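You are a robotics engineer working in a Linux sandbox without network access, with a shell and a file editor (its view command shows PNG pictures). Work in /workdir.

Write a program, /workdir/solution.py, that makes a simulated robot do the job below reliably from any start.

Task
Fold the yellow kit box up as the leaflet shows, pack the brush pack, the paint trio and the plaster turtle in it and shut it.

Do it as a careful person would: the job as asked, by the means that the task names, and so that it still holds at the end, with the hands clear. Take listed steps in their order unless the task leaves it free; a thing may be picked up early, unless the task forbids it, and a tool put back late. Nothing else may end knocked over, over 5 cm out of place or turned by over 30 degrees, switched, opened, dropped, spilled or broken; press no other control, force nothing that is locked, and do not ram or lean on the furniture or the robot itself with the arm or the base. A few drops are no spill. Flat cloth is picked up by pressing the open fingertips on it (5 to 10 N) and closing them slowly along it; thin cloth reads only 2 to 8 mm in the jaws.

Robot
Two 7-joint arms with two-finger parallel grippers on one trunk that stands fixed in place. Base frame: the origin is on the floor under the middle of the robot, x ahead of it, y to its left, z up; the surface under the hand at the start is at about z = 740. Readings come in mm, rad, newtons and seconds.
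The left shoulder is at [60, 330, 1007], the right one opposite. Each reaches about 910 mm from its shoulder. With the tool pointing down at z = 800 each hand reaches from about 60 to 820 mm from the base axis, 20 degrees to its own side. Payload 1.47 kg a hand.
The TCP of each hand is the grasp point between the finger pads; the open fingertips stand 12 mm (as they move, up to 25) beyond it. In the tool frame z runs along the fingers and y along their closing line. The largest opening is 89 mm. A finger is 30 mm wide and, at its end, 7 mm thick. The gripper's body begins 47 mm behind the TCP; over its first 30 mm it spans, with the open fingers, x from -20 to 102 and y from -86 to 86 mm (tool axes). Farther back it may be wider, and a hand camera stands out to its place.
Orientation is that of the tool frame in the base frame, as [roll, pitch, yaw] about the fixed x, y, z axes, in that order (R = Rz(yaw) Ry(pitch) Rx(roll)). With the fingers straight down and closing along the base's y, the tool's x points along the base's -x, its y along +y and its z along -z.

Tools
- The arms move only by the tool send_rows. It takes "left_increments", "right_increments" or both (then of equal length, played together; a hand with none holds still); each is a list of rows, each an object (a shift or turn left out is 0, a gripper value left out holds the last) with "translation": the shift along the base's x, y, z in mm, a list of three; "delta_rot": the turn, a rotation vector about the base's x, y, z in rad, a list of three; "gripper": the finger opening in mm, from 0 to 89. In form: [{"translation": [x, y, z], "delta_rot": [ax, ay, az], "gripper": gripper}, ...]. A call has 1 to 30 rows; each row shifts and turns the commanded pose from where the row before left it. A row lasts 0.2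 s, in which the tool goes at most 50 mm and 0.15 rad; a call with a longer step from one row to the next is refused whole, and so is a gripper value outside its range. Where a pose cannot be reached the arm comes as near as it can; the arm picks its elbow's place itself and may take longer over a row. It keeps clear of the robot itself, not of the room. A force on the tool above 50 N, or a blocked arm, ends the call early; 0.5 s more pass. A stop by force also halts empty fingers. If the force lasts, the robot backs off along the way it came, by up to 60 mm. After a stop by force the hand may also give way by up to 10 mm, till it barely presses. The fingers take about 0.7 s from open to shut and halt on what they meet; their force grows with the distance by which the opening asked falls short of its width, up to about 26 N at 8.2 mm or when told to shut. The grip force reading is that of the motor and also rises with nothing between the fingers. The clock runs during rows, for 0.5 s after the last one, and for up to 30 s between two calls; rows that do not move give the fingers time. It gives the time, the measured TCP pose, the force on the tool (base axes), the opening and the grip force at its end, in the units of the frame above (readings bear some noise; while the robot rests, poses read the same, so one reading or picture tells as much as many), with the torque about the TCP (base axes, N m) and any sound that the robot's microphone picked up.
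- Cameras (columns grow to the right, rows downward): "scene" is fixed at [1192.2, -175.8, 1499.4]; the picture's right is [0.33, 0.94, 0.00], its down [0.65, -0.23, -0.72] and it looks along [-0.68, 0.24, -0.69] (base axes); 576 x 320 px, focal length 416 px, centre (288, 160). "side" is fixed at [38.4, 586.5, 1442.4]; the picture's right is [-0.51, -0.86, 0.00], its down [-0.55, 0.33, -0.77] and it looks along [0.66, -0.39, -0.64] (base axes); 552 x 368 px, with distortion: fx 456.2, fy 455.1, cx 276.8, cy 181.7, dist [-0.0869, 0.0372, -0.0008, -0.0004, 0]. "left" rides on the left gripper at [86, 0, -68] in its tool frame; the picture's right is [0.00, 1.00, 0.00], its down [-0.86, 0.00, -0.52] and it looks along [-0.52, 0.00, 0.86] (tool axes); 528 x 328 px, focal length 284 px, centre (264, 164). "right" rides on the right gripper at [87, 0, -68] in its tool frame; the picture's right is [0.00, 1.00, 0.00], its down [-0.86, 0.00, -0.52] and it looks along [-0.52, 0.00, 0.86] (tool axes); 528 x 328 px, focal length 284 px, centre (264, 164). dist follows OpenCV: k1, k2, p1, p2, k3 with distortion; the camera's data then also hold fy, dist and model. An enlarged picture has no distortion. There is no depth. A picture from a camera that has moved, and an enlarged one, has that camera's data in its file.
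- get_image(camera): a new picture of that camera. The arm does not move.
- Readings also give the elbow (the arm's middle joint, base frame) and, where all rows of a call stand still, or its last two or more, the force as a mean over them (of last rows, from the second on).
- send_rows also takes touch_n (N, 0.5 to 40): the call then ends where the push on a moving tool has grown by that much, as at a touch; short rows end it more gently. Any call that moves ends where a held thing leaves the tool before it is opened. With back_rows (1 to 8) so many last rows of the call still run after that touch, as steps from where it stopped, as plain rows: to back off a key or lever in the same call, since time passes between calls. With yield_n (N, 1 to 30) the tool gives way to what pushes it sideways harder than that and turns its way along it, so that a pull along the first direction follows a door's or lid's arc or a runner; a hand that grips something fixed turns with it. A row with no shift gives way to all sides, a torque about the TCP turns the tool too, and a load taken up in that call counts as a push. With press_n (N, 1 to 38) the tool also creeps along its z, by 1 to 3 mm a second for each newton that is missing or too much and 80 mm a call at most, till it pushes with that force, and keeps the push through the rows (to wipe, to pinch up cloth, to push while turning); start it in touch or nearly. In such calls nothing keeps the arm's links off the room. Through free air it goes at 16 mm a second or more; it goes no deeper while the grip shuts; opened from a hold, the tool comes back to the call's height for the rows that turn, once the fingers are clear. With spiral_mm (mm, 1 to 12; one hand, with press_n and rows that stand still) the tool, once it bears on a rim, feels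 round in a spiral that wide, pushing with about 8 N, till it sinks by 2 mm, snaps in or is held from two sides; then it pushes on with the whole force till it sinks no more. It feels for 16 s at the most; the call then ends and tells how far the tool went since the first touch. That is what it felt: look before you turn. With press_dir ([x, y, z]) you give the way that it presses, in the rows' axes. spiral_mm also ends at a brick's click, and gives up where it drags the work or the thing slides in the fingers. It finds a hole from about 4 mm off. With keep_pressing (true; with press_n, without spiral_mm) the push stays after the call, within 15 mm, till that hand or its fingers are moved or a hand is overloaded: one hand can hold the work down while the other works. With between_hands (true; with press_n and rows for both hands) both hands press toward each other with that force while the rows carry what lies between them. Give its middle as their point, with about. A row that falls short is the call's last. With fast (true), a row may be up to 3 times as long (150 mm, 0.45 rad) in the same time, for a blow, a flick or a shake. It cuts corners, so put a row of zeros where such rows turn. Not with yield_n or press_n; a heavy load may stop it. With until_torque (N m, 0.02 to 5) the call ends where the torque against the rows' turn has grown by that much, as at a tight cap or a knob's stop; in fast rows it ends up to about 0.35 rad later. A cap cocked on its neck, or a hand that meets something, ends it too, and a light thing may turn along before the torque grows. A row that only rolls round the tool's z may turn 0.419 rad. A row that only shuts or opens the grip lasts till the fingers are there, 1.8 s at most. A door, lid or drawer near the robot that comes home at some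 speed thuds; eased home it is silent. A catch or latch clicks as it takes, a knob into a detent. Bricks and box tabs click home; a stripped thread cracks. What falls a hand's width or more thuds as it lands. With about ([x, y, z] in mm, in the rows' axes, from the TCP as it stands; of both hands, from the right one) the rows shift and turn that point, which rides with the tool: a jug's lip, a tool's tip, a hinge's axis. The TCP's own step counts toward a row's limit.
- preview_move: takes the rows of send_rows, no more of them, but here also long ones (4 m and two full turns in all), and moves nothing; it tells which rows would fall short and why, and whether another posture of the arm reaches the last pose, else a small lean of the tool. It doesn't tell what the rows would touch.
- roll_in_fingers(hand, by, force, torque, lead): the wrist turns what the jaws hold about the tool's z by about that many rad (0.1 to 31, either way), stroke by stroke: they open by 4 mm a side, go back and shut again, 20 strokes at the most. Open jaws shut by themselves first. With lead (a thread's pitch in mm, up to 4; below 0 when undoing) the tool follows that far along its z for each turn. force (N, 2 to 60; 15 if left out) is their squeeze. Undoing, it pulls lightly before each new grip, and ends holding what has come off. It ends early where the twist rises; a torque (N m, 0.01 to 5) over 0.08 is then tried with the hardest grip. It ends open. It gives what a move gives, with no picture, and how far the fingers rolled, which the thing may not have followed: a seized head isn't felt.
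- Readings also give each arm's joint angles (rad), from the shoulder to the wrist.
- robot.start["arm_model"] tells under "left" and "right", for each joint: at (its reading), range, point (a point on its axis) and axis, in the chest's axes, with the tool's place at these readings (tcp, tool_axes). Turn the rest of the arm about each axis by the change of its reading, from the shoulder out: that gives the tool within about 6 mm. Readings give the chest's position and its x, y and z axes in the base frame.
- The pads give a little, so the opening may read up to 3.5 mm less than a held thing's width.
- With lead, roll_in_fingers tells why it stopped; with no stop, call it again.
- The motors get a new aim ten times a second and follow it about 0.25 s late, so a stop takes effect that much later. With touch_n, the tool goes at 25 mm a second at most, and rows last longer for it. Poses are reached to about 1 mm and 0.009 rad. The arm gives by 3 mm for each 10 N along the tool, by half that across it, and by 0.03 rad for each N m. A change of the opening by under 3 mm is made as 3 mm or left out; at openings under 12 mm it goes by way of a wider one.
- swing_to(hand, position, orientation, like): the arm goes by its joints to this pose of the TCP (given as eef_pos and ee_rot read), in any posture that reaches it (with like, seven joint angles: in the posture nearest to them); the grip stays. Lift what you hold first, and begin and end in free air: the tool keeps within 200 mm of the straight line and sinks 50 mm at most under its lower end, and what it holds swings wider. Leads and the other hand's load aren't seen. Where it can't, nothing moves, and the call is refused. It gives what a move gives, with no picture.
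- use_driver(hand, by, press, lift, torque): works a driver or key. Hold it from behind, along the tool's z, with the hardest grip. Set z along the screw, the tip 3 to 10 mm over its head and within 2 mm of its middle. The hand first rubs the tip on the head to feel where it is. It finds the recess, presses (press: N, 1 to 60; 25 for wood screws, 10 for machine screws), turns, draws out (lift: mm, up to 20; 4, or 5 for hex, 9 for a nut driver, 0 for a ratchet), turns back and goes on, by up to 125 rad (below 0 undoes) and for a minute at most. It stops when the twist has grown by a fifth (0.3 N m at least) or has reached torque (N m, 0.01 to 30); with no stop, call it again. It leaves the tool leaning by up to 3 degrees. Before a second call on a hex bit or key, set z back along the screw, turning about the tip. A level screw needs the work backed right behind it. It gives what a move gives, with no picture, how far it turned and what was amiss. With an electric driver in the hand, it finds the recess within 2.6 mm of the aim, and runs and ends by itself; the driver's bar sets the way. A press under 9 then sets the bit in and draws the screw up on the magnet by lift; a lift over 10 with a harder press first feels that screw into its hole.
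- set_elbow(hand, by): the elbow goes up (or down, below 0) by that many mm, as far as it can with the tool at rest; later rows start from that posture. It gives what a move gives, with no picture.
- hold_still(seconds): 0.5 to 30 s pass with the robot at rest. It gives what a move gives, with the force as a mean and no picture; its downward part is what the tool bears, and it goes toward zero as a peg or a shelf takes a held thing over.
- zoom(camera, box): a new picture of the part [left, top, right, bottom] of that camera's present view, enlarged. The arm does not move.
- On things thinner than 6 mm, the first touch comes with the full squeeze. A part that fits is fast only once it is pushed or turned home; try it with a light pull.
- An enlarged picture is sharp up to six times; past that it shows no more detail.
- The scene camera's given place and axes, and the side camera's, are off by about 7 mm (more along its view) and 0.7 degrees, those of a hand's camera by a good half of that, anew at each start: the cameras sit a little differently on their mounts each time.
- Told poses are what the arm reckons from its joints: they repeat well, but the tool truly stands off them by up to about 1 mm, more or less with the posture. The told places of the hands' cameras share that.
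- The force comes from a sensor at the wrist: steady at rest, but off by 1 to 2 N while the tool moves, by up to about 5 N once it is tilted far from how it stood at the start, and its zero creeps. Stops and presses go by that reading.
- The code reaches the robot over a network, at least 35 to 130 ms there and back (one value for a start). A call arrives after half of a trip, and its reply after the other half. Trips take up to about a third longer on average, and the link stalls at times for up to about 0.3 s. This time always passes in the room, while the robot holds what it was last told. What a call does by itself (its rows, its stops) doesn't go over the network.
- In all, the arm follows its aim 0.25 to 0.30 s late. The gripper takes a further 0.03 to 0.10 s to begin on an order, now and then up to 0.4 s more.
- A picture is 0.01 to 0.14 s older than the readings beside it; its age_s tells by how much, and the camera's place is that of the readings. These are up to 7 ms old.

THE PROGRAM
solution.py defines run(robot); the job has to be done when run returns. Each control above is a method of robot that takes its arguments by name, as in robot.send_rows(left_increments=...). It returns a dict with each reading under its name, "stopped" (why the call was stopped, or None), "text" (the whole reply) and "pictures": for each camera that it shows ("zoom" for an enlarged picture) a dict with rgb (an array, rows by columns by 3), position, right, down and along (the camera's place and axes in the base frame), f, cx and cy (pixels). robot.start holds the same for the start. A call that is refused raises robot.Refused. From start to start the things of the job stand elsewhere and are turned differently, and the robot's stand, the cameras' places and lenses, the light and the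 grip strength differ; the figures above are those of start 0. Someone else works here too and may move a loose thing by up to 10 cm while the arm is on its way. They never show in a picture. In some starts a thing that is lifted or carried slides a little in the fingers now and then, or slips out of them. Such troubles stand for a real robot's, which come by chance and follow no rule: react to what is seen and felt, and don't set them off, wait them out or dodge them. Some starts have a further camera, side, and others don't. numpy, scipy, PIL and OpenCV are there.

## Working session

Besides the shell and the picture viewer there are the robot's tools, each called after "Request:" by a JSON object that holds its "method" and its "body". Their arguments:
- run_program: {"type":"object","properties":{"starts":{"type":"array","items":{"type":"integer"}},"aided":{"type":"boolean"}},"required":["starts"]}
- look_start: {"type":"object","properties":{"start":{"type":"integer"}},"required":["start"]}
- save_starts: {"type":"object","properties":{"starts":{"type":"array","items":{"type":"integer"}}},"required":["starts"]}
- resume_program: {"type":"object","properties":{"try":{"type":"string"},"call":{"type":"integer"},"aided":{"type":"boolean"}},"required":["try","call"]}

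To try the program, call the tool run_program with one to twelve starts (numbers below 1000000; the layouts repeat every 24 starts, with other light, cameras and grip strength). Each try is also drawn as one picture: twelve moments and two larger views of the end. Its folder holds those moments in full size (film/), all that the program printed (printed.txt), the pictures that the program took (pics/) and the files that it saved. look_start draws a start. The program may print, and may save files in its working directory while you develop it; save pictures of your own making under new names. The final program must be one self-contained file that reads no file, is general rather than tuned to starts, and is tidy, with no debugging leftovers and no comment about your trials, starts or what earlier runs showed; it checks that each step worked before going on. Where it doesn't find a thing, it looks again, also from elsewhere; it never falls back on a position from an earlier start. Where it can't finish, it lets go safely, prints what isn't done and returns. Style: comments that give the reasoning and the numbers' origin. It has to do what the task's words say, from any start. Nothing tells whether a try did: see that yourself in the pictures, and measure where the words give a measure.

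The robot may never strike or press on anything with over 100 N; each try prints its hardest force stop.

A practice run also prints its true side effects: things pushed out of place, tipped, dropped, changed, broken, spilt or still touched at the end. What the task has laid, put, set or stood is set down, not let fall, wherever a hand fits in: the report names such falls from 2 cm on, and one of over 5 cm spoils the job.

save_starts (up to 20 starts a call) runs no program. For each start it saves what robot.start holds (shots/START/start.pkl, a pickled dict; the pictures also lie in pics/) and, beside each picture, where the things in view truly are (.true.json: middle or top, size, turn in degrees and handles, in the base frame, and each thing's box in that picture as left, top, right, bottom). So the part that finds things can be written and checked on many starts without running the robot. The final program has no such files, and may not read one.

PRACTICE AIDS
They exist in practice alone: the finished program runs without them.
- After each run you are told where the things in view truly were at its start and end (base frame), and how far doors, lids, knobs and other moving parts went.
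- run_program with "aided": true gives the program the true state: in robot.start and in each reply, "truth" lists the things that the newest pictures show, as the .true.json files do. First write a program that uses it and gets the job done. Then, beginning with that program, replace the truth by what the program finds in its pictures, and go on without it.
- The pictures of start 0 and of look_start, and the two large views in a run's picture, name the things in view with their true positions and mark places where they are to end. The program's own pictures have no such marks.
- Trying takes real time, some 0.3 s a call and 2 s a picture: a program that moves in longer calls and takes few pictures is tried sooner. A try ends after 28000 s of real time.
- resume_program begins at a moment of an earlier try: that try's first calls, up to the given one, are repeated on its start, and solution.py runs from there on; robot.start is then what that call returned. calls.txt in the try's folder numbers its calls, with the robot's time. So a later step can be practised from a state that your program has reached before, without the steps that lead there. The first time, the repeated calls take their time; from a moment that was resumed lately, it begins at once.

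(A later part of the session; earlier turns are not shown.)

```bash
cd /workdir && cat p_fold.py
```

```text
# ---------------------------------------------------------------------------------------------------- folding
#
# A crease that is held at an angle for a few seconds keeps about 0.64 * (angle - 10) degrees. So the long walls
# go to 154 degrees and the ears and wings to about 160, to stay square, and the tuck to 135, to stay at 77.
# The long creases need about 0.12 N m, far more than the blank's weight gives: it has to be held down.
# The arm is soft: it gives about 0.4 mm/N upward and 0.6 mm/N along its reach, and the two are coupled.

# Pairs of places on the flat blank for two fingertips, far apart and in four directions.
SPOTS = [((0, 125), (0, -125)), ((78, 110), (-162, -103)), ((78, -110), (-162, 103)), ((82, 0), (-232, 0))]


class Folder(Watcher):
    """Sets the box up and shuts it."""

    def __init__(self, robot):
        super().__init__(robot)
        self.holder = None  # how the box is held: ('floor' or 'wall', the hand, its way out)

    def press(self, s, way, force):
        """Press the shut fingers on the card at this way point, and keep pressing till the hand is moved."""
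        # The arm gives way outward as it presses; aiming 20 degrees toward the shoulder keeps the card in place.
        push = np.r_[-.36 * unit(way[:2] - SHOULDER[s]), -1]
        self.arms.move(s, way, way + np.r_[force / 4 * push, np.zeros(5)], step=9)
        self.arms.send({s: [{}] * 4}, press_n=force, keep_pressing=True, press_dir=unit(push).tolist())
        self.note('hold', self.arms.read(s, 'wrist_force'), self.arms.measured(s)[:3] - way[:3])

    def pin(self, s, X, Y, lean=48, via=30, force=26):
        """Pin the blank to the table, leaning far out of the other hand's way. The fingertip is 6.5 mm thick."""
        way = self.box.way(s, X, Y, CARD + 6.5 * sin(lean), 0, (0, lean))
        self.arms.move(s, self.box.way(s, X, Y + 30, via, 0, (0, lean)), way + 9 * UP)
        self.press(s, way, force)

    def hold_floor(self, s):
        """Press on the floor between the raised walls, the knuckles passing in front of the lid."""
        def way(X, Y, Z):
            return self.box.way(s, X, Y, Z, 90, (4, 14))
        if self.holder and self.holder[:2] == ('floor', s):
            return
        self.release()
        self.look(s)
        touch = way(8, 50, CARD + 15 * sin(14))
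        self.arms.move(s, way(20, 110, 110), way(12, 55, 75), touch + 9 * UP)
        self.press(s, touch, 26)
        self.holder = 'floor', s, [way(12, 55, 80), self.box.way(s, 30, 170, 120, 60, (0, 25))]

    def hold_wall(self, s, y=0):
        """Grip a locked side wall, leaning forward from under the lid's wing, and slide the box square and to y."""
        def way(X, Y, Z, g, lean=(34, 0)):
            return self.box.way(s, X, Y, Z, 0, lean, g)
        if self.holder and self.holder[:2] == ('wall', s):
            return
        a, wall = self.arms, 88.3
        self.release()
        self.rest(-s)
        self.look(s)
        a.move(s, self.box.way(s, 40, 170, 200, 40, (10, 15), 30), way(45, 150, 110, 30, (30, 15)), way(38, wall, 78, 30),
               *[way(15, wall, 39, g) for g in (30, 15, 0, 0, 0)])
        self.note('wall gripped', a.read(s, 'wrist_force'), a.read(s, 'grip_width'))
        if not 4 < a.read(s, 'grip_width') < 12:
            raise Trouble('the fingers missed the side wall, which is 7 mm thick')
        # A hand that leans forward reaches less far, so the box is drawn a little nearer; then it is pressed down.
        self.box = Frame(max(min(485, self.work_x()), self.edge + 45), y, 0)
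        a.move(s, way(15, wall, 39, 0), way(15, wall, 35, 0), step=15)
        self.holder = 'wall', s, [*[way(15, wall, 38, g) for g in (0, 20, 30, 30)], way(36, wall, 66, 30),
                                  way(56, 90, 74, 30, (34, 12)), way(60, 180, 100, 30, (30, 20))]

    def release(self):
        if self.holder:
            (how, s, way_out), self.holder = self.holder, None
            if how == 'floor':
                self.arms.lift_off(s)
            self.arms.move(s, *way_out)

    def work_x(self):
        """Where the box is folded: in easy reach, on the table, with room for the hand's camera before the leaflet."""
        return max(min(510, self.foot - 230), self.edge + 55)

    def pivot(self):
        """Where the blank has room to turn."""
        return np.array([min(self.edge + 190, self.foot - 250), 0])

    def align(self):
        """Bring the blank square before the robot, with 20 mm of table before the tuck for a finger to stand on."""
        goal, meant = Frame(max(self.edge + 280, 535), 0, 0), None
        for _ in range(14):
            self.look_down()
            off = goal.into(self.box.xy)
            if -8 < off[0] < 10 and abs(off[1]) < 25 and abs(self.box.yaw) < 5:
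                return
            now = np.r_[self.box.out(MIDDLE), self.box.yaw]
            if abs(now[2]) < 25:
                move = np.r_[goal.out(MIDDLE), 0] - now
            else:
                move = np.r_[self.pivot(), 0] - now
                move[2] *= np.linalg.norm(move[:2]) < 40
            if meant is not None:
                # The arms give and the fingertips creep: allow for what the last stroke fell short by.
                short = np.r_[meant[:2] - now[:2], wrap(meant[2] - now[2])]
                move += np.clip(short, [-10, -10, -5], [10, 10, 5]) * (short * move > 0)
            # In a turn of more than 60 degrees a fingertip could creep off the card.
            self.stroke(now[:2] + move[:2], np.clip(move[2], -60, 60))
            meant = np.r_[self.box.out(MIDDLE), self.box.yaw]
        raise Trouble('the blank does not come square')

    def stroke(self, goal, want):
        """Slide the blank's middle to `goal` with a fingertip of each hand, and turn it by as much of `want` as they can."""
        a, b, choices = self.arms, self.box, []
        origin, shares = b.out(MIDDLE), np.linspace(0, 1, 9)
        for pair in SPOTS + [pair[::-1] for pair in SPOTS]:
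            # The line between the hands stays within 55 degrees of the shoulders' line, or the arms would cross.
            across = b.out(pair[0]) - b.out(pair[1])
            axis = wrap(np.degrees(np.arctan2(across[1], across[0])) - 90)
            turn = np.clip(axis + want, -55, 55) - axis
            lines = np.array([[origin + t * (goal - origin) + turned(spot - MIDDLE, b.yaw + t * turn) for t in shares]
                              for spot in pair])
            overhang = max(self.edge + 15 - lines[..., 0].min(), 0)
            if abs(axis) <= 55:
                choices.append((abs(want - turn) + .05 * max(abs(axis), abs(axis + turn)) + 10 * overhang, turn, lines))
        _, turn, lines = min(choices, key=lambda c: c[0])
        ways = {}
        for s, line in zip((LEFT, RIGHT), lines):
            # Far out the hand leans back. It turns with the card, since a fingertip that twists on it slips easily.
            back = np.clip((np.linalg.norm(line - SHOULDER[s], axis=1).max() - 600) / 7, 0, 25)
            touch = CARD + 13 * sin(back) + 6.5 * sin(15)
            ways[s] = [Frame(*p, (t - .5) * turn).way(s, 0, 0, touch - 4, 0, (-back, 15)) for p, t in zip(line, shares)]
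        a.both({s: [w[0] + 110 * UP, w[0] + 14 * UP] for s, w in ways.items()})
        a.both({s: w[:1] for s, w in ways.items()}, step=9)
        # A stroke that is cut short does no harm: the next look tells how far the blank has come.
        a.go({s: w[:1] * 3 + w[1:] for s, w in ways.items()}, step=11, press_n=8, press_dir=[0, 0, -1])
        a.lift_off(*NAME)
        a.both({s: [a.shifted(s, Z=110)] for s in NAME})
        self.box = Frame(*(goal - turned(MIDDLE, b.yaw + turn)), b.yaw + turn)
        self.note('stroke', turn, self.box.xy, self.box.yaw)

    def pry(self, s, way, L, preload):
        """Lift the free edge of a flat flap of length L by a pad's friction, till its crease keeps it off the table.

        way(r, z, lean, tilt) places the middle of the pad's lower edge, r from the crease and z over the table.
        The pad is pushed `preload` mm against the flap, which gives about 1.3 N a millimetre.
        """
        def corner(r, z):
            # A level pad would ride over the card; tilted, one corner of its 30 mm reaches down to the table.
            return way(r, z + 14.7 * sin(18), 4, 18)
        a, origin = self.arms, corner(0, 0)[:3]
        outward = corner(1, 0)[:3] - origin
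        # The push lifts the hand or presses it down by a third of its length, as it goes away from the shoulder or not.
        rise = preload / 3 * outward[:2] @ unit(origin[:2] - SHOULDER[s])
        a.move(s, corner(L + 6, 90), corner(L + 6, 10))
        a.resync(s)
        # Feel the table beside the flap, then the flap's edge, and follow that edge's arc.
        a.move(s, corner(L + 6, -1.5), step=8)
        low = a.measured(s)[2] - origin[2]
        a.move(s, corner(L + 1, low - 2.5), corner(L + 1 - preload, low - 2.5 - rise), step=4)
        off = np.clip((a.measured(s)[:3] - origin) @ outward - L, -2.5, 2.5)
        self.note('at edge', low, off, a.read(s, 'wrist_force'))
        arc = [(t, L - preload + t / 26) for t in (0, 0, 2, 4, 6, 9, 12, 15, 19, 24, 30, 38, 48, 58)]
        a.move(s, *[corner(off + r * cos(t), r * sin(t) + low - rise - 2 * (t == 0)) for t, r in arc])
        self.note('lifting', a.read(s, 'wrist_force'))
        a.move(s, corner(L * cos(50) + 8, L * sin(58) + 4), corner(L + 10, 34))

    def stand(self, s, way, L, depth):
        """Push a pried flap up to 78 degrees from underneath, ending with the pad `depth` mm below its edge."""
        arc = [way(L + 8, 4, 4)]
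        for t in (12, 20, 30, 40, 50, 60, 70, 78):
            below = 7 + (depth - 7) * max(t - 30, 0) / 48
            lean = min(4 + t / 4, 12)
            arc.append(way((L - 1.5) * cos(t) - below * sin(lean) + sin(t), 1 + L * sin(t) - below * cos(lean), lean))
        self.arms.move(s, *arc)
        self.note('stood', self.arms.read(s, 'wrist_force'))

    def take_flap(self, s, crease, way, L, preload, depth, pinch, X):
        """Raise a flap and pinch it as a handle; pinch(g) places the fingers on it."""
        a = self.arms
        # The pad slips with too little preload and rides over the edge with too much.
        for more in (0, .8, -.7, 1.5, .4, -.3):
            self.look(s, crease, X=X)
            if self.bent[crease] < 18:
                self.pry(s, way, L, preload + more)
            else:
                a.move(s, way(L + 12, 90, 4), way(L + 12, 15, 4))
            self.stand(s, way, L, depth)
            a.move(s, *[pinch(g) for g in (38, 22, 6, 0, 0, 0)])
            self.note('pinched', a.read(s, 'wrist_force'), a.read(s, 'grip_width'))
            if a.read(s, 'grip_width') > CARD / 2:
                return
            a.move(s, pinch(30), pinch(50), pinch(50) + 70 * UP)
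        raise Trouble('a flap does not come up from the table')

    def crease_long_walls(self):
        """Break the creases of the front and back walls, which are too stiff to pry, with the tuck as a handle.

        The blank is lifted by the tuck with the front wall pinned, and then again with a side wall pinned.
        """
        a, s = self.arms, RIGHT

        def tuck(r, z, lean, tilt=0):
            return self.box.way(s, -209.6 - r, 0, z, 90, (-lean, tilt), 60, -1)

        def carry(t, hinge=-52, g=0, pad=-1):
            # All from the hinge to the tuck stands t degrees over the table; the fingertips are 25 mm up the tuck.
            flap, R = 78 + t / 7, 209.6 + hinge
            X = hinge - R * cos(t) - 25 * cos(flap) - 1
            return self.box.way(s, X, 0, 1 + R * sin(t) + 25 * sin(flap), 90, (flap - 90, 0), g, pad)

        def aside(X):
            return self.box.way(LEFT, X, 170, 55, 0, (0, 45))
        a.move(s, self.box.way(s, -110, 200, 200, 45, g=89))
        self.pin(LEFT, -135, 30, lean=40, via=100, force=28)
        self.take_flap(s, 'tuck', tuck, L=50.3, preload=5.8, depth=25, pinch=lambda g: carry(0, g=g), X=-110)
        a.lift_off(LEFT)
        a.move(LEFT, aside(-110))
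        self.box = Frame(self.work_x(), 0, 0)
        a.both({s: [carry(8)], LEFT: [aside(82)]}, step=25)
        # 56 degrees leave the front wall's edge some 20 mm over the table: room for a finger.
        self.pin(LEFT, 82, 45)
        a.move(s, *[carry(t, 52) for t in range(8, 57, 6)])
        a.wait(3)
        self.note('front taut', a.read(s, 'wrist_force'))
        a.move(s, *[carry(t, 52) for t in range(50, 25, -6)])
        a.lift_off(LEFT)
        a.move(LEFT, a.shifted(LEFT, Z=55), aside(82))
        a.both({s: [carry(16, 52), carry(8)], LEFT: [aside(82), aside(0)]}, step=25)
        # 120 degrees leave the back wall and the lid steep enough for the hand to get behind them.
        self.pin(LEFT, 0, 137)
        a.move(s, *[carry(t) for t in range(16, 121, 8)])
        a.wait(4)
        self.note('taut', a.read(s, 'wrist_force'))
        a.move(s, *[carry(t) for t in range(110, 69, -8)], carry(68, g=40, pad=0), carry(68, g=40) + 40 * UP)
        a.move(s, a.shifted(s, Z=225))
        self.bent.update(front=22, back=58, lid=0, tuck=5)
        self.look(s, 'back', 'front')
        self.expect('back', 40)
        self.expect('front', 10)

    def behind(self, s, end, t, r=44, aside=0):
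        """The shut fingers' narrow side on the outside of the front (end 1) or back (-1) wall, r from its crease.

        The wall stands at t degrees. The fingers' middle is 15 mm behind that side, and clear of the thumb notch.
        """
        lean = np.clip(50 - t / 2, 10, 10 if end > 0 else 22)
        return self.box.way(s, end * (52 + 15 + r * cos(t)), 30 + aside, r * sin(t) - cos(t) - 1.6, 0, (end * lean, .75 * aside))

    def overbend(self, s, end):
        """Hold a long wall at 154 degrees, making up for what the arm gives."""
        a, t = self.arms, 154
        along = self.behind(s, end, 155)[:3] - self.behind(s, end, 154)[:3]
        for _ in range(3):
            a.move(s, self.behind(s, end, t), step=6)
            missing = (self.behind(s, end, 153)[:3] - a.measured(s)[:3]) @ along / (along @ along)
            self.note('over', missing, a.read(s, 'wrist_force'))
            if missing < 1.5:
                break
            t += min(missing, 3)
        a.wait(5)

    def long_walls(self):
        a, s = self.arms, RIGHT

        def back(*args):
            return self.behind(s, -1, *args)

        def front(*args):
            return self.behind(s, 1, *args)
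        if self.bent:
            self.look(s, 'back', 'front', 'tuck')
        if self.bent.get('back', 0) < 40:
            self.crease_long_walls()
        else:
            self.pin(LEFT, 0, 137, via=60)
            self.look(s)
        if self.bent['back'] < 82:
            # Round the tuck's end and push high on the lid; further over, slide down to the wall itself.
            a.move(s, back(90, 240), back(55, 275), back(35, 230), back(38, 170), back(45, 142))
            a.move(s, *[back(t, 142) for t in range(54, 135, 8)], back(134, 100), back(138, 60), back(140))
            self.overbend(s, -1)
            a.move(s, back(138, 60), back(130, 100), *[back(t, 142) for t in range(122, 69, -13)], back(75, 250))
        if self.bent['front'] < 82:
            a.move(s, self.box.way(s, 30, 30, 235), self.box.way(s, 70, 30, 130), front(30, 75), front(5, 62))
            a.move(s, front(8, 52), front(20, 48), front(35, 45), *[front(t) for t in range(50, 141, 15)], step=15)
            self.overbend(s, 1)
            a.move(s, *[front(t) for t in range(140, 79, -15)], front(80) + 70 * UP)
        self.bent.update(front=88, back=88, lid=0)
        self.look(s, 'front', 'back')
        self.expect('front', 78)
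        self.expect('back', 78)
        a.lift_off(LEFT)
        a.move(LEFT, self.box.way(LEFT, 0, 170, 110, 30, (0, 30)))

    def sweep(self, s, way, last):
        """Swing an upright flap, hinged at X = 52 and Y = 88, inward by about 160 degrees with the fingertip.

        way(X, Y, back) places the fingertip, X counting toward the flap's wall; `back` leans the hand over that wall.
        The hand leans far outward, so that only the tip comes between the walls.
        """
        a = self.arms
        arc = [way(68, 131, 14), way(47, 127, 14), way(30, 113, 8), way(11, 95, 0), way(11, 80, 0), way(15, 66, 0), last]
        a.move(s, *arc, step=15)
        self.note('swept', a.read(s, 'wrist_force'))
        a.wait(3)
        return arc[-2:2:-1]

    def ears(self, s):
        a, ears = self.arms, {-1: ('back ear', s), 1: ('front ear', s)}
        self.hold_floor(-s)
        self.look(s, *[ear for ear in ears.values() if ear in self.bent])
        a.move(s, self.box.way(s, 0, 200, 130, 40, (0, 30)))
        for end, ear in ears.items():
            def way(X, Y, back, Z=13):
                # The tip stays low on the ear, where the push doesn't tip the wall that bears it.
                return self.box.way(s, end * X, Y, Z, 0, (end * back, 53))
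            if self.bent.get(ear, 0) < 70:
                self.bent[ear] = 90
                a.move(s, way(45, 175, 0, 50), way(100, 165, 14, 20), way(98, 128, 14))
                a.move(s, *self.sweep(s, way, way(26, 57, min(0, 8 * end))), way(11, 135, 0, 35))
        a.move(s, self.box.way(s, 10, 180, 110, 30, (0, 30)))
        self.look(s, *ears.values())
        for ear in ears.values():
            self.expect(ear, 70)

    def seat(self, s):
        """Push the long walls upright again. Folding the ears leaves them leaning out, and ears that stick up jam a lock."""
        a, b = self.arms, self.box

        def front(*args):
            return self.behind(s, 1, *args)

        def back(t, r=142):
            return self.behind(s, -1, t, r, aside=20)  # the other arm passes close by here
        a.move(s, b.way(s, 95, 120, 90), front(60, 80), front(60), front(80))
        a.move(s, front(96), step=8)
        a.move(s, front(70), front(70, 90), b.way(s, 40, 200, 140), b.way(s, -140, 200, 140), back(60, 150), back(75))
        a.move(s, back(97), step=15)
        a.move(s, back(65), b.way(s, -130, 200, 140), b.way(s, 0, 220, 120))
        self.bent.update(front=90, back=90)
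        self.note('seated')

    def beside(self, s, Y, Z, lean, g, tilt=5):
        """A way point for the outer pad of a hand that works on a side wall, leaning outward by `lean`."""
        return self.box.way(s, 8, Y, Z, 0, (tilt, lean), g, -1)

    def fold_side(self, s):
        """Raise the outer wall, with the inner one as a handle, and fold the inner one over the ears."""
        a = self.arms

        def flap(r, z, lean, tilt=5):
            return self.beside(s, 151.7 + r, z, lean, 50, tilt)

        def carry(t, g=0):
            # The outer wall, 56 mm high, stands t degrees over the table, the inner one d; the top between is 4.9 mm.
            d = 76 + 14 * t / 90
            top = t + (d - t) / 5
            return self.beside(s, 91.8 + 56 * cos(t) + 4.9 * cos(top), 1 + 56 * sin(t) + 4.9 * sin(top), 90 - d, g)
        self.take_flap(s, ('inner', s), flap, L=53.6, preload=4.8, depth=42, pinch=lambda g: carry(10, g), X=0)
        a.move(s, *[carry(t) for t in range(20, 91, 10)])
        a.move(s, *[carry(90, g) for g in (15, 30, 45, 60, 75)])
        # The outer pad pushes close to the top, so that the crease below the narrow top yields as well as the one above.
        for Y, Z, lean in ((86, 69, 5), (80, 66, 10), (74, 62, 15), (68, 57, 20), (63, 50, 20), (59, 42, 20), (57, 34, 20)):
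            a.move(s, self.beside(s, Y, Z, lean, 75))
        self.note('over', a.read(s, 'wrist_force'))
        a.wait(2)
        a.move(s, self.beside(s, 58, 60, 22, 85), self.beside(s, 75, 85, 26, 85))
        self.bent.update({('outer', s): 50, ('top', s): 56, ('inner', s): 26})

    def lock_side(self, s):
        """Roll the inner wall down between the jaws, and push its two tabs home with the palm on the wall's top."""
        a, b = self.arms, self.box

        def way(*args):
            return self.beside(s, *args)

        def palm(Z, g):
            # Leaning forward, the hand clears the lid, and the edge of its palm meets the wall's top at about Z = 22.
            return b.way(s, -26, 91.8, Z, 0, (37, 0), g, -1)
        a.move(s, way(105, 85, 30, 85), way(135, 62, 35, 85), way(148, 40, 35, 85), way(135, 22, 35, 85))
        a.move(s, *[way(90.8 + 46 * cos(t) + sin(t), 1 + 46 * sin(t) - cos(t), 35 + t / 9, 85) for t in (40, 60, 75, 90)],
               step=15)
        a.move(s, way(91.8, 48, 47, 68), way(91.8, 48, 47, 50), step=15)
        a.move(s, way(91.8, 46, 22, 42), way(91.8, 39, 5, 34), way(91.8, 29, 0, 26), step=8)
        self.note('rolled', a.read(s, 'wrist_force'))
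        a.move(s, palm(31, 26), palm(33, 20), palm(35, 14), palm(35, 14), step=12)
        # Press lightly till the jaws shut on the doubled wall, so that the tabs don't catch on the floor; then with
        # 30 N, at 1.8 N a millimetre. Opening the jaws now and then lets the walls slide between the pads.
        a.heard, Z, force = '', 18, 8
        for g in (14, 0, 0, 12) + (0, 0, 12) * 6:
            low = palm(Z, g)
            low[:2] -= (22 - Z) * .2 * unit(low[:2] - SHOULDER[s])
            whole = a.go({s: [low] * 7}, step=6)
            self.note('palm', Z, g, a.read(s, 'wrist_force'), a.read(s, 'grip_width'), a.heard)
            if a.heard.count('click') >= 2:
                break
            if g == 0:
                force = 30 if a.read(s, 'grip_width') < 8.5 else 8
            Z = np.clip(Z - (force - a.read(s, 'wrist_force')[2]) / 1.8, -14, 24) if whole else Z + 6
        low[6] = 12
        a.move(s, low + 4 * UP, low + 4 * UP, low + 8 * UP)
        a.move(s, palm(28, 12), step=10)
        a.move(s, *[b.way(s, -26, 88.3, 28, 0, (37, 0), 26)] * 2, b.way(s, 5, 88.3, 85, 0, (20, 0), 26))
        self.note('locked', a.heard)
        if 'click' not in a.heard:
            raise Trouble('the tabs of the side wall do not click home')
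        for crease in ('outer', 'top', 'inner', 'front ear', 'back ear'):
            self.bent.pop((crease, s), None)
            self.locked[crease, s] = 90
        a.move(s, b.way(s, 20, 130, 140, 40, (10, 10), 50))

    def side_wall(self, s):
        if ('outer', s) not in self.locked:
            self.hold_floor(-s)
            begun = ('outer', s) in self.bent
            if begun:
                self.look(s, ('outer', s), ('top', s), ('inner', s))
            if begun or not self.locked:
                self.seat(s)
            if begun:
                self.look(s)
            else:
                self.fold_side(s)
            self.lock_side(s)
        # A wall that isn't locked would lean far out, and the box would not fit its model.
        self.look(s)
        self.release()

    def tuck(self):
        """Bend the tuck with the right hand, while the left one holds the upright lid across the crease of its wing."""
        a, s = self.arms, RIGHT

        def hold(out, g):
            return self.box.way(LEFT, -53, 72 + out * sin(60), 110 + out * cos(60), 90, (0, 60), g)

        def push(t, g=60):
            # The front fingertip is on the tuck, 36 mm from its crease, which is 158 mm up; the tuck is bent by t degrees.
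            X = -53 + 36 * sin(t) - cos(t) - 6.5 * np.clip(2 * cos(t), 0, 1)
            return self.box.way(s, X, 8, 158.4 + 36 * cos(t) + 4 * sin(t), 90, (0, 15), g, 1)
        self.rest(s)
        self.look(LEFT, 'tuck')
        a.move(LEFT, hold(110, 40), hold(75, 40), *[hold(0, g) for g in (40, 20, 0, 0, 0)])
        self.note('wing held', a.read(LEFT, 'wrist_force'), a.read(LEFT, 'grip_width'))
        if a.read(LEFT, 'grip_width') < CARD / 2:
            raise Trouble('the fingers missed the lid')
        a.move(s, push(-15) + 42 * UP, push(-15))
        a.move(s, *[push(t, min(60, 195 - 1.2 * t)) for t in np.linspace(-15, 135, 15)], step=15)
        a.wait(3)
        self.note('tuck bent', a.read(s, 'wrist_force'))
        a.move(s, *[push(t) for t in (120, 105, 90, 70, 45)], push(45) + 40 * UP)
        a.move(LEFT, hold(0, 20), hold(0, 40), hold(0, 40), hold(90, 40), self.box.way(LEFT, -20, 220, 160, 30, (0, 50)))
        self.bent['tuck'] = 77
        self.look(s, 'tuck')
        self.expect('tuck', 55)

    def wing(self, s):
        a, wing = self.arms, ('wing', s)

        def way(X, Y, back, Z=100):
            # A wing is like an ear of the back wall, but higher up and with its crease 6 mm further in.
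            return self.box.way(s, -1 - X, Y - 6, Z, 0, (-back, 53))
        self.hold_wall(-s)
        self.look(s)
        a.move(s, way(20, 210, 0, 130), way(100, 175, 14), way(98, 128, 14))
        a.move(s, *self.sweep(s, way, way(28, 58, -8)), way(5, 150, 0, 120))
        self.bent[wing] = 90
        self.look(s, wing)
        self.expect(wing, 78)  # any flatter, and it would land on the side wall

    def lower_lid(self, s, begin):
        """Take the lid and the tuck between the open fingers, and swing them down from `begin` to 71 degrees."""
        a, b = self.arms, self.box

        def on_lid(t, along, off, lean, g, pad=0):
            # The lid is t degrees from upright; the place is given from its hinge, and the lean from the lid.
            X, Z = turned([off, along], -t) + [-52, 57.5]
            return b.way(s, X, 22, Z, 90 + (t + lean) / 7.5, (t + lean, 15), g, pad)

        def push(bend, g):
            return on_lid(begin, 104.9 + 28 * cos(bend), 28 * sin(bend) - cos(bend), -30, g, 1)

        def vee(t):
            # A fingertip is on the lid and one on the tuck, 28 mm from their crease, and they hold it at 122 degrees:
            # so the tuck's edge passes inside the front wall.
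            deep = 28 * cos(29) - 4
            return on_lid(t, 101.4 - deep * cos(29), deep * sin(29), -29, 56 * sin(29) + 2)
        a.move(s, b.way(s, -70, 150, 215, 60, (-10, 25), 60), on_lid(begin, 157.5, -23, -30, 60))
        a.move(s, push(40, 60), push(60, 56), push(80, 48), push(95, 41), push(110, 36), step=10)
        self.note('tuck bent', a.read(s, 'wrist_force'))
        for t in [begin] + [t for t in (11, 22, 33, 40, 46, 52, 59, 65, 71) if t > begin]:
            if t > 33:
                self.release()  # the wing is about to come down where the other hand holds the wall
            a.move(s, vee(t), step=10 if t <= 33 else 8)
            self.note('vee', t, a.read(s, 'wrist_force'))

    def shut(self):
        a, s = self.arms, RIGHT

        def top(t, lean=-5, g=60):
            # The rear fingertip is on the lid, 73 mm from its hinge; the lid is t degrees from upright.
            return self.box.way(s, -52 + 73 * sin(t) - cos(t), 22, 62 + 73 * cos(t), 90 + lean / 7.5, (lean, 15), g, -1)
        if not self.holder:
            self.look(s, 'lid')
        if self.bent['lid'] < 20:
            self.hold_wall(-s)
        if self.bent['lid'] < 70:
            self.lower_lid(s, self.bent['lid'] if self.bent['lid'] > 8 else 0)
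            a.move(s, top(72, 38, 32), top(73, 22, 48), top(75, 5), step=10)
        else:
            a.move(s, top(60) + 40 * UP, top(65))
        # Aiming past flat makes up for what the arm gives. The friction of the tuck and the wings then holds the lid.
        for t in (80, 85, 89, 92, 95, 98):
            a.move(s, top(t), step=6)
            self.note('top', t, a.read(s, 'wrist_force'))
        a.wait(4)
        a.move(s, a.shifted(s, 15), a.shifted(s, 100))
        self.bent['lid'] = 90
        self.look(s, 'lid')
        self.expect('lid', 84)  # the fit reads a flat lid as 86 to 90 degrees
        self.rest(*NAME)
```

```bash
cd /workdir && cat p_see.py p_look.py
```

```text
# ---------------------------------------------------------------------------------------------------- shapes

def mirrored(outline, sx, sy):
    return [(sx * X, sy * Y) for X, Y in outline]


def panels():
    """The flat blank, as measured off pictures of it: name -> (parent, a point on the crease, the way out, outline)."""
    def whole(half):
        return half + mirrored(half, 1, -1)[::-1]
    ear = [(54.4, 88.5), (54.4, 131.5), (58, 135.3), (90.5, 135.3), (105, 111), (106.3, 88.5)]
    wing = [(-109.5, 82.5), (-111, 91), (-120, 105), (-134, 118), (-153, 129.4), (-188, 129.4), (-204.2, 82.5)]
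    table = {'base': (None, (0, 0), (1, 0), whole([(-52, 90.8), (52, 90.8)])),
             'front': ('base', (52, 0), (1, 0), whole([(52, 88.5), (107.2, 88.5), (107.2, 10.5), (99, 6)])),
             'back': ('base', (-52, 0), (-1, 0), whole([(-108.2, 88.5), (-52, 88.5)])),
             'lid': ('back', (-108.2, 0), (-1, 0), whole([(-209.6, 82.5), (-108.2, 82.5)])),
             'tuck': ('lid', (-209.6, 0), (-1, 0), whole([(-209.6, 78), (-240, 78), (-252, 73), (-260, 58)]))}
    for s in NAME:
        # A side wall is double: the outer wall, a narrow top, and the inner wall whose tabs lock in the floor.
        for name, parent, Y, outline in (
                ('front ear', 'front', 88.5, ear),
                ('back ear', 'back', 88.5, mirrored(ear, -1, 1)),
                ('wing', 'lid', 82.5, wing),
                ('outer', 'base', 90.8, [(-52, 90.8), (52, 90.8), (52, 146.8), (-52, 146.8)]),
                ('top', ('outer', s), 146.8, [(-49.5, 146.8), (49.5, 146.8), (49.5, 151.7), (-49.5, 151.7)]),
                ('inner', ('top', s), 151.7, [(-49.3, 151.7), (49.3, 151.7), (46.7, 205.3), (-46.7, 205.3)])):
            table[name, s] = parent, (0, s * Y), (0, s), mirrored(outline, 1, s)
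    return table


PANELS = panels()
MIDDLE = np.array([-42., 0.])  # of the smallest circle round the flat blank, which is 226 mm in radius


def folded(angles):
    """The corners of each panel in the box's frame, with the creases at these angles."""
    motions, parts = {None: (np.eye(3), np.array([0, 0, CARD / 2]))}, []
    for name, (parent, crease, out, outline) in PANELS.items():
        R, t = motions[parent]
        bend = cv2.Rodrigues(np.radians(angles.get(name, 0.)) * np.array([out[1], -out[0], 0.]))[0]
        pivot = np.array([*crease, 0.])
        R, t = motions[name] = R @ bend, t + R @ (pivot - bend @ pivot)
        parts.append(np.array(outline) @ R[:, :2].T + t)
    return parts


FLAT = folded({})


def placed(parts, pose):
    R = Rot.from_euler('z', pose[2], degrees=True).as_matrix()
    return [part @ R.T + [pose[0], pose[1], TABLE] for part in parts]


def rim_weights():
    """Points every 5 mm along the panels' edges, with a way along the edge and one across, as weights on the corners."""
    rows, first = [], 0
    total = sum(len(panel[3]) for panel in PANELS.values())
    for *_, outline in PANELS.values():
        corner = np.eye(total)[first:first + len(outline)]
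        first += len(outline)
        for i in range(len(outline)):
            length = np.linalg.norm(np.subtract(outline[i], outline[i - 1]))
            along = (corner[i] - corner[i - 1]) / length
            rows += [[corner[i - 1] + d * along, along, corner[i] - corner.mean(0)] for d in np.arange(3, length - 2.5, 5)]
    return np.swapaxes(rows, 0, 1)


RIM = rim_weights()


def rim(parts):
    """Points on the panels' edges, the edges' directions and the panels' normals."""
    points, along, across = RIM @ np.vstack(parts)
    face = np.cross(along, across)
    return points, along, face / np.linalg.norm(face, axis=1, keepdims=True)


def ring(X, Y, Z, a, b):
    t = np.arange(0, 360, 30)
    return np.c_[X + a * cos(t), Y + b * sin(t), np.full(12, Z)]


def ball(X, Y, Z, a, b, c):
    return np.vstack([ring(X, Y, Z + c * sin(t), a * cos(t), b * cos(t)) for t in (-35, 0, 35, 70)])


# The things as convex parts, each long along its X: a blue pack of 115 x 22 x 16 mm, three joined pots with
# coloured lids, 74 x 22 x 18 mm, and a white turtle of 57 x 48 x 19 mm with its shell, head and legs.
BRUSH, PAINT, TURTLE = 'brush pack', 'paint trio', 'plaster turtle'
SOLIDS = {BRUSH: [np.array([(X, Y, Z) for X in (-57.5, 57.5) for Y in (-11, 11) for Z in (0, 16)])],
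          PAINT: [np.vstack([ring(X, 0, 0, 10, 10), ring(X, 0, 18, 11, 11)]) for X in (-26, 0, 26)],
          TURTLE: [ball(0, 0, 8, 22, 19, 11), ball(27.5, 0, 7, 7.5, 6.5, 6)]
          + [ball(X, Y, 4, 6, 6, 4) for X in (-13, 13) for Y in (-18, 18)]}


# ---------------------------------------------------------------------------------------------------- seeing

class View:
    """A picture of a hand's camera, sorted into colours. `fix` mends the camera's told place (mm) and axes (degrees)."""

    def __init__(self, side, picture, fix):
        self.side, self.picture = side, picture
        self.correct(fix)
        rgb = picture['rgb'].astype(np.float32)
        self.warmth = 2 * rgb[..., 0] - rgb[..., 1] - rgb[..., 2]  # high on the card, in light and in shade
        # Ratios of the channels don't change with the brightness; the bounds leave room for a colour cast.
        R, G, B = cv2.split(cv2.GaussianBlur(rgb, (0, 0), .7) + 4)
        r, b = np.log(R / G), np.log(B / G)
        self.lit, dim = R + G + B > 130, R + G + B > 65
        self.yellow = dim & (b < -.6) & (r > .02) & (r < .55)
        self.table = self.lit & (r + b < -.2) & (r < -.05) & (r > -.5) & (b > -.45) & (b < .02)  # a dull green
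        self.blue = (B > 40) & (b > .35) & (r < -.25)
        self.red = (R > 50) & (r > .65)
        self.green = dim & (r < -.55) & (b < -.25)
        shade = np.median(G[self.table]) if self.table.sum() > 500 else 110
        self.white = (np.abs(r + b) < .3) & (r > -.12) & (r < .2) & (R > 1.1 * shade)
        # What a pixel says for card: 1 if yellow, -1 if table, little if it is something that may hide card.
        self.card = np.float32(1.3 * self.yellow - .7 * self.table - .3 * (self.lit | self.yellow))

    def correct(self, fix):
        axes = np.column_stack([self.picture[key] for key in ('right', 'down', 'along')])
        self.eye = self.picture['position'] + axes @ fix[:3]
        self.axes = axes @ Rot.from_rotvec(np.radians(fix[3:])).as_matrix()
        self.f, self.centre = self.picture['f'], np.array([self.picture['cx'], self.picture['cy']]) - .5

    def project(self, points):
        p = (points - self.eye) @ self.axes
        return self.centre + self.f * p[..., :2] / np.maximum(p[..., 2:], 10)

    def cast(self, pixel, Z):
        ray = self.axes @ np.r_[(pixel - self.centre) / self.f, 1]
        return self.eye + ray * (TABLE + Z - self.eye[2]) / min(ray[2], -1e-6)

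    def silhouette(self, parts):
        mask = np.zeros(self.warmth.shape, np.uint8)
        for part in parts:
            cv2.fillConvexPoly(mask, cv2.convexHull(np.int32(self.project(part) * 16)), 1, shift=4)
        return mask

    def stray(self, parts):
        """The share of the card's place in the picture that shows the bare table."""
        inside = cv2.erode(self.silhouette(parts), np.ones((5, 5))) > 0
        return (inside & self.table).sum() / (inside.sum() + 2000)

    def edges(self, parts, reach):
        """Find the card's outline within `reach` pixels of the model's: (which rim points, the way outward, the pixels)."""
        points, along, _ = rim(parts)
        pixels = self.project(points)
        normal = (self.project(points + along) - pixels)[:, ::-1] * [1, -1]
        normal /= np.linalg.norm(normal, axis=1, keepdims=True) + 1e-9

        def across(image, offsets):
            return sample(image, pixels[:, None] + normal[:, None] * np.asarray(offsets)[..., None])
        covered = across(self.silhouette(parts), [-5, -2.5, 2.5, 5])
        outline = np.abs(covered @ [1, 1, -1, -1]) == 2
        normal *= np.where(covered[:, :2].sum(1) == 2, 1, -1)[:, None]
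        offsets = np.arange(-reach, reach + .1, .5)
        drop = np.nan_to_num(across(self.warmth, offsets - 1) - across(self.warmth, offsets + 1))
        near_peak = np.abs(offsets - offsets[drop.argmax(1), None]) < 2
        weight = np.maximum(drop - .6 * drop.max(1, keepdims=True), 0) * near_peak
        at = weight @ offsets / (weight.sum(1) + 1e-9)
        yellow = across(self.yellow, at[:, None] + [-3, 3])
        good = outline & (drop.max(1) > 40) & (np.abs(at) < reach - .7) & (yellow[:, 0] > .5) & (yellow[:, 1] < .5)
        return good, normal[good], (pixels + normal * at[:, None])[good]


def sample(image, pixels):
    return cv2.remap(image.astype(np.float32), pixels.astype(np.float32), None, cv2.INTER_LINEAR, borderValue=np.nan)


def climb(score, x, steps, rounds):
    """Raise score(x) one number at a time, in steps that are halved from round to round. Gives x and its score."""
    x, best = np.array(x, float), score(x)
    for k in range(rounds):
        for _ in range(8):
            before = best
            for step in np.diag(steps)[np.nonzero(steps)] / 2 ** k:
                for other in (x + step, x - step):
                    value = score(other)
                    if value > best:
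                        x, best = other, value
                        break
            if best == before:
                break
    return x, best


def fit_edges(views, parts_of, x, slack, reaches=(7, 4, 3)):
    """Least squares on the card's outline; x may leave its first value by about `slack`. Gives x and the misfits."""
    first = x
    for reach in reaches:
        parts = parts_of(x)
        found = [view.edges(parts, reach) for view in views]

        def misfit(x):
            points, _, face = rim(parts_of(x))
            gaps = []
            for view, (good, normal, pixels) in zip(views, found):
                # The outline is made by whichever face of the card stands farther out.
                gaps.append(np.maximum(*[((view.project(points[good] + k * CARD * face[good]) - pixels) * normal).sum(1)
                                         for k in (-.5, .5)]))
            gap = np.concatenate(gaps)
            # Big gaps are false edges, and are damped.
            return np.r_[.5 * gap / (1 + (gap / (reach / 4)) ** 2) ** .45, (x - first) / slack]
        fit = least_squares(misfit, x, x_scale=slack, max_nfev=12)
        x = fit.x
    return x, fit.fun[:-len(x)]


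# A plan of the table's top, as far as the arms can reach, in cells of 4 mm.
CELL = 4
XS, YS = np.arange(150., 1100, CELL), np.arange(-700., 700, CELL)
GRID = np.dstack([*np.meshgrid(XS, YS), np.full((len(YS), len(XS)), TABLE)])


def plan(views, colour):
    """The cells that some view shows in this colour."""
    return np.any([sample(getattr(view, colour), view.project(GRID)) > .5 for view in views], axis=0)


def footprint(parts):
    mask = np.zeros(GRID.shape[:2], np.uint8)
    for part in parts:
        cv2.fillConvexPoly(mask, cv2.convexHull(np.int32((part[:, :2] - GRID[0, 0, :2]) / CELL * 16)), 1, shift=4)
    return mask > 0


def stencil(parts, yaw, n):
    """The footprint of the parts, turned by yaw, with n cells on each side of their origin."""
    return np.uint8(footprint(placed(parts, (XS[n], YS[n], yaw)))[:2 * n + 1, :2 * n + 1])


def grown(cells, mm):
    return cv2.distanceTransform(np.uint8(~cells), cv2.DIST_L2, 3) * CELL <= mm


def find_blank(views):
    """The frame of the flat blank, by trying every heading; None unless more than half of it shows."""
    n = 280 // CELL
    evidence = np.pad(np.float32(plan(views, 'yellow')) - plan(views, 'table'), n)
    best, found = .6, None
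    for yaw in range(-180, 180, 3):
        shape = np.float32(stencil(FLAT, yaw, n))
        _, score, _, (column, row) = cv2.minMaxLoc(cv2.matchTemplate(evidence, shape, cv2.TM_CCORR) / shape.sum())
        if score > best:
            best, found = score, Frame(XS[column], YS[row], yaw)
    return found


def find_thing(view, name):
    """Where the thing may lie in this view: a list of (how well its shape fits, up to about 1; its frame)."""
    # The search starts from patches of the thing's own colour and of a likely area (mm2): the brush pack's blue
    # with the print inside it, the red lid at one end of the paint trio, the turtle's white.
    if name == BRUSH:
        outlines = cv2.findContours(np.uint8(view.blue), cv2.RETR_EXTERNAL, cv2.CHAIN_APPROX_SIMPLE)[0]
        seed = cv2.drawContours(np.uint8(view.blue), outlines, -1, 1, cv2.FILLED)
        evidence, least, most = np.float32(seed) - (view.table | view.yellow) * (seed == 0), 700, 7000
    elif name == PAINT:
        seed = view.red
        evidence, least, most = np.float32(2 * (view.red | view.green) + .5 * view.white) - view.table, 50, 900
    else:
        seed = view.white
        evidence, least, most = np.float32(seed) - (view.table | view.yellow), 900, 4000

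    def score(pose):
        return cv2.sumElems(evidence * view.silhouette(placed(SOLIDS[name], pose)))[0]
    *_, stats, centres = cv2.connectedComponentsWithStats(cv2.morphologyEx(np.uint8(seed), cv2.MORPH_CLOSE, np.ones((3, 3))))
    found = []
    for count, centre in zip(stats[1:, cv2.CC_STAT_AREA], centres[1:]):
        spot = view.cast(centre, 12)
        area = count * ((spot - view.eye) @ view.axes[:, 2] / view.f) ** 2
        if not least < area < most or np.linalg.norm(spot - view.eye) > 900:
            continue
        lead = [26 if name == PAINT else 0, 0]
        guesses = [(*(spot[:2] + turned(lead, yaw)), yaw) for yaw in range(0, 180 if name == BRUSH else 360, 15)]
        guesses = sorted((climb(score, pose, [4, 4, 6], 1) for pose in guesses), key=lambda c: -c[1])[:3]
        pose, best = max((climb(score, pose, [2, 2, 4], 3) for pose, _ in guesses), key=lambda c: c[1])
        # A true thing stands by itself, with the table or the card all round it; one printed on the leaflet doesn't.
        shape = view.silhouette(placed(SOLIDS[name], pose))
        around = cv2.dilate(shape, np.ones((15, 15))) > cv2.dilate(shape, np.ones((5, 5)))
        if around.any():
            apart = np.maximum(view.table | view.yellow, .6 * (view.blue | ~view.lit))[around].mean()
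            found.append((best / shape.sum() * apart ** 2, Frame(*pose)))
    return found


# Way points from which the two hands' cameras together see the whole work place.
SURVEY = [(470, 280, 330, 0, (-22, 0)), (620, 300, 300, 0, (-40, 0)), (540, 230, 330, 90, (0, -8))]
# About half of what find_thing gives for each thing when it lies clear on the table.
GOOD_FIT = {BRUSH: .5, PAINT: .3, TURTLE: .6}


class Watcher:
    """Keeps track of the table, the box and the things, by the hands' cameras."""

    def __init__(self, robot):
        self.robot, self.arms = robot, Arms(robot)
        self.fix = {s: np.zeros(6) for s in NAME}
        self.free = self.edge = self.foot = None  # the table's free cells; x of its near edge and of the leaflet's foot
        self.box = None
        self.bent, self.locked = {}, {}  # crease -> angle: those that can still move, and those of locked walls
        self.things, self.inside = {}, {}  # name -> frame: in the room, and for what lies in the box, in the box

    def view(self, s):
        return View(s, self.robot.get_image(camera=NAME[s])['pictures'][NAME[s]], self.fix[s])

    def rest(self, *sides):
        self.arms.both({s: [ROOM.way(s, 430, 380, 230, 0, (0, 20))] for s in sides})

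    def survey(self, aside):
        views = []
        for X, Y, *others in SURVEY:
            self.arms.both({s: [ROOM.way(s, X - aside / 2, Y + aside, *others, 89)] for s in NAME})
            views += [self.view(s) for s in NAME]
        return views

    def take_bearings(self):
        for s in NAME:
            self.arms.swing(s, ROOM.way(s, *SURVEY[0], self.arms.at[s][6]))
        for aside in (0, 60, 120):
            views = self.survey(aside)
            self.box = find_blank(views)
            if self.box and self.calibrate(views):
                break
        else:
            raise Trouble('the flat blank was not found')
        for name in SOLIDS:
            if not self.spot(name, views):
                self.search(name)
        self.map_table(views)
        self.note('bearings', self.fix, self.edge, self.foot)

    def calibrate(self, far):
        """Fit the blank's pose together with the cameras' errors of mounting, which are about 4 mm and 0.4 degrees."""
        a, views, middle = self.arms, list(far), Frame(*self.box.out(MIDDLE))
        a.both({s: [ROOM.way(s, 450, 400, 260, 45, (0, 10), 89)] for s in NAME})
        for s in NAME:
            # Near views with the camera on different sides tell a shifted camera from a turned one.
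            for Z, az in ((170, 75), (120, -20)):
                a.move(s, within_reach(s, middle.way(s, 10 * cos(az), 10 * sin(az), Z, az, (-8, 12), 89)))
                views.append(self.view(s))
            a.move(s, ROOM.way(s, 450, 400, 200, 20, (0, 10), 89))

        def parts_of(x):
            self.fix = {LEFT: x[3:9], RIGHT: x[9:]}
            for view in views:
                view.correct(self.fix[view.side])
            return placed(FLAT, x)
        slack = np.r_[30, 30, 10, [4, 4, 4, .4, .4, .4] * 2]
        x = fit_edges(views, parts_of, np.r_[self.box.pose, np.zeros(12)], slack, (12, 7, 4, 3))[0]
        self.box, parts = Frame(*x[:3]), parts_of(x)
        self.note('calibrated', [view.stray(parts) for view in views])
        return all(view.stray(parts) < .02 for view in views)

    def map_table(self, views):
        """Find the table's free part, its near edge and the foot of what stands behind the work."""
        green = plan(views, 'table')
        known = footprint(placed(FLAT, self.box.pose)) | np.any([self.cells(name) for name in SOLIDS], axis=0)
        self.free = cv2.morphologyEx(np.uint8(green | grown(known, 20)), cv2.MORPH_CLOSE, np.ones((5, 5))) > 0
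        # Where something lies on the edge the green begins later, so a low percentile of its beginnings is taken.
        solid = cv2.morphologyEx(np.uint8(green), cv2.MORPH_OPEN, np.ones((3, 3)))
        self.edge = np.percentile(XS[solid[np.abs(YS) < 500].argmax(1)], 35) - CELL / 2
        self.free[:, XS < self.edge] = False
        taken = ~self.free[np.abs(YS) < 240].all(0) & (XS > self.edge + 200)
        self.foot = XS[taken].min(initial=XS[-1])

    def cells(self, name):
        return footprint(placed(SOLIDS[name], self.things[name].pose))

    def in_box(self, place):
        return bool(self.locked) and (np.abs(self.box.into(place.xy)) < [52, 86]).all()

    def put(self, name, place):
        self.things[name] = place
        self.inside.pop(name, None)
        if self.in_box(place):
            self.inside[name] = Frame(*self.box.into(place.xy), place.yaw - self.box.yaw)

    def spot(self, name, views):
        """Take the thing's place from the view that shows it best; False if none does."""
        # In the box a thing lies in the shade and close to others, and there is nothing to mistake it for.
        found = [(fit, place) for view in views for fit, place in find_thing(view, name)
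                 if fit > GOOD_FIT[name] * (.4 if self.in_box(place) else 1)]
        if found:
            self.put(name, max(found, key=lambda f: f[0])[1])
        self.note('spot', name, [(round(f[0], 2), f[1].xy, round(f[1].yaw)) for f in found][:3])
        return bool(found)

    def search(self, name):
        for s in NAME:
            self.arms.move(s, within_reach(s, self.arms.shifted(s, Z=240)))
        if not any(self.spot(name, self.survey(aside)) for aside in (0, 100, -80)):
            raise Trouble(f'the {name} was not found')
        self.rest(*NAME)

    def look_down(self):
        """See the flat blank with both hands; where it isn't as expected, look for it all over the table."""
        for aside in (0, 60, 120):
            above = Frame(*self.box.out(MIDDLE))
            self.arms.both({s: [within_reach(s, above.way(s, 0, 140, 200, 0, (-15, 5), 89))] for s in NAME})
            views = [self.view(s) for s in NAME]
            if self.fit_box(views, enough=150):
                return
            self.box = find_blank(views) or find_blank(self.survey(aside)) or self.box
        raise Trouble('the flat blank was lost from sight')

    def look_from(self, s, ways, doubtful):
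        for way in ways:
            self.arms.move(s, within_reach(s, way))
            view = self.view(s)
            if self.fit_box([view], doubtful):
                return view
        raise Trouble('the box does not look as it should')

    def look(self, s, *doubtful, X=0):
        """See the box from the hand's own side, with the fingertips over the 209 mm of the upright lid and tuck."""
        places = (X, 170, 220), (X + 40, 190, 260), (X - 30, 220, 300)
        self.look_from(s, [self.box.way(s, *place, 90, g=89) for place in places], doubtful)

    def look_in(self, s):
        """See into the box from over its front wall; gives the view."""
        places = (0, 70, 235), (-15, 110, 270), (-30, 40, 310)
        return self.look_from(s, [self.box.way(s, *place, 0, (0, 10), 89) for place in places], ())

    def expect(self, crease, least):
        if self.bent[crease] < least:
            name = crease if isinstance(crease, str) else f'{crease[0]} on the {NAME[crease[1]]}'
            raise Trouble(f'the {name} is bent by {self.bent[crease]:.0f} degrees only')

    def fit_box(self, views, doubtful=(), enough=55):
        """Fit the box's pose and the angles of its bent creases, of which the doubtful ones may stand at any angle.

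        Gives False, and keeps the old belief, unless `enough` points of the outline bear the fit out.
        """
        creases = list({**dict.fromkeys(doubtful), **self.bent})
        first = np.r_[self.box.pose, [self.bent.get(crease, 0) for crease in creases]]
        none, every = np.zeros(len(creases)), np.ones(len(creases))
        some = np.arange(len(creases)) < len(doubtful)

        def parts_of(x):
            return placed(folded({**dict(zip(creases, x[3:])), **self.locked}), x)

        def score(x):
            parts = parts_of(x)
            return sum(cv2.sumElems(view.card * view.silhouette(parts))[0] for view in views) - np.abs(x - first)[3:].sum()

        def settle(x, loose):
            """Match the yellow area, then the edges. Table that shows through the model counts heavily against it."""
            for axis in np.eye(len(x))[3:3 + len(doubtful)]:
                x = max([x] + [x + axis * (t - x @ axis) for t in range(0, 171, 10)], key=score)
            x = climb(score, x, np.r_[4, 4, 2, 16 * loose], 3)[0]
            x, misfit = fit_edges(views, parts_of, x, np.r_[5, 5, 3, 8 * every])
            return (np.abs(misfit) < .3).sum() * (1 - 40 * max(view.stray(parts_of(x)) for view in views)), x

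        def slide(x):
            x = climb(score, x, np.r_[8, 8, 4, none], 2)[0]
            return [settle(x, some), settle(x, every)]
        fits = [settle(first, some)] + slide(first)
        if max(merit for merit, _ in fits) < enough:
            # Someone may have moved it by 10 cm.
            span = range(-120, 121, 20)
            fits += slide(max((first + np.r_[dx, dy, turn, none] for dx in span for dy in span for turn in range(-45, 46, 15)),
                              key=score))
        merit, x = max(fits, key=lambda fit: fit[0])
        if merit >= enough:
            self.box, self.bent = Frame(*x[:2], wrap(x[2])), dict(zip(creases, x[3:]))
        self.note('seen', views, first, doubtful, x, [round(f[0]) for f in fits], creases)
        return merit >= enough
```

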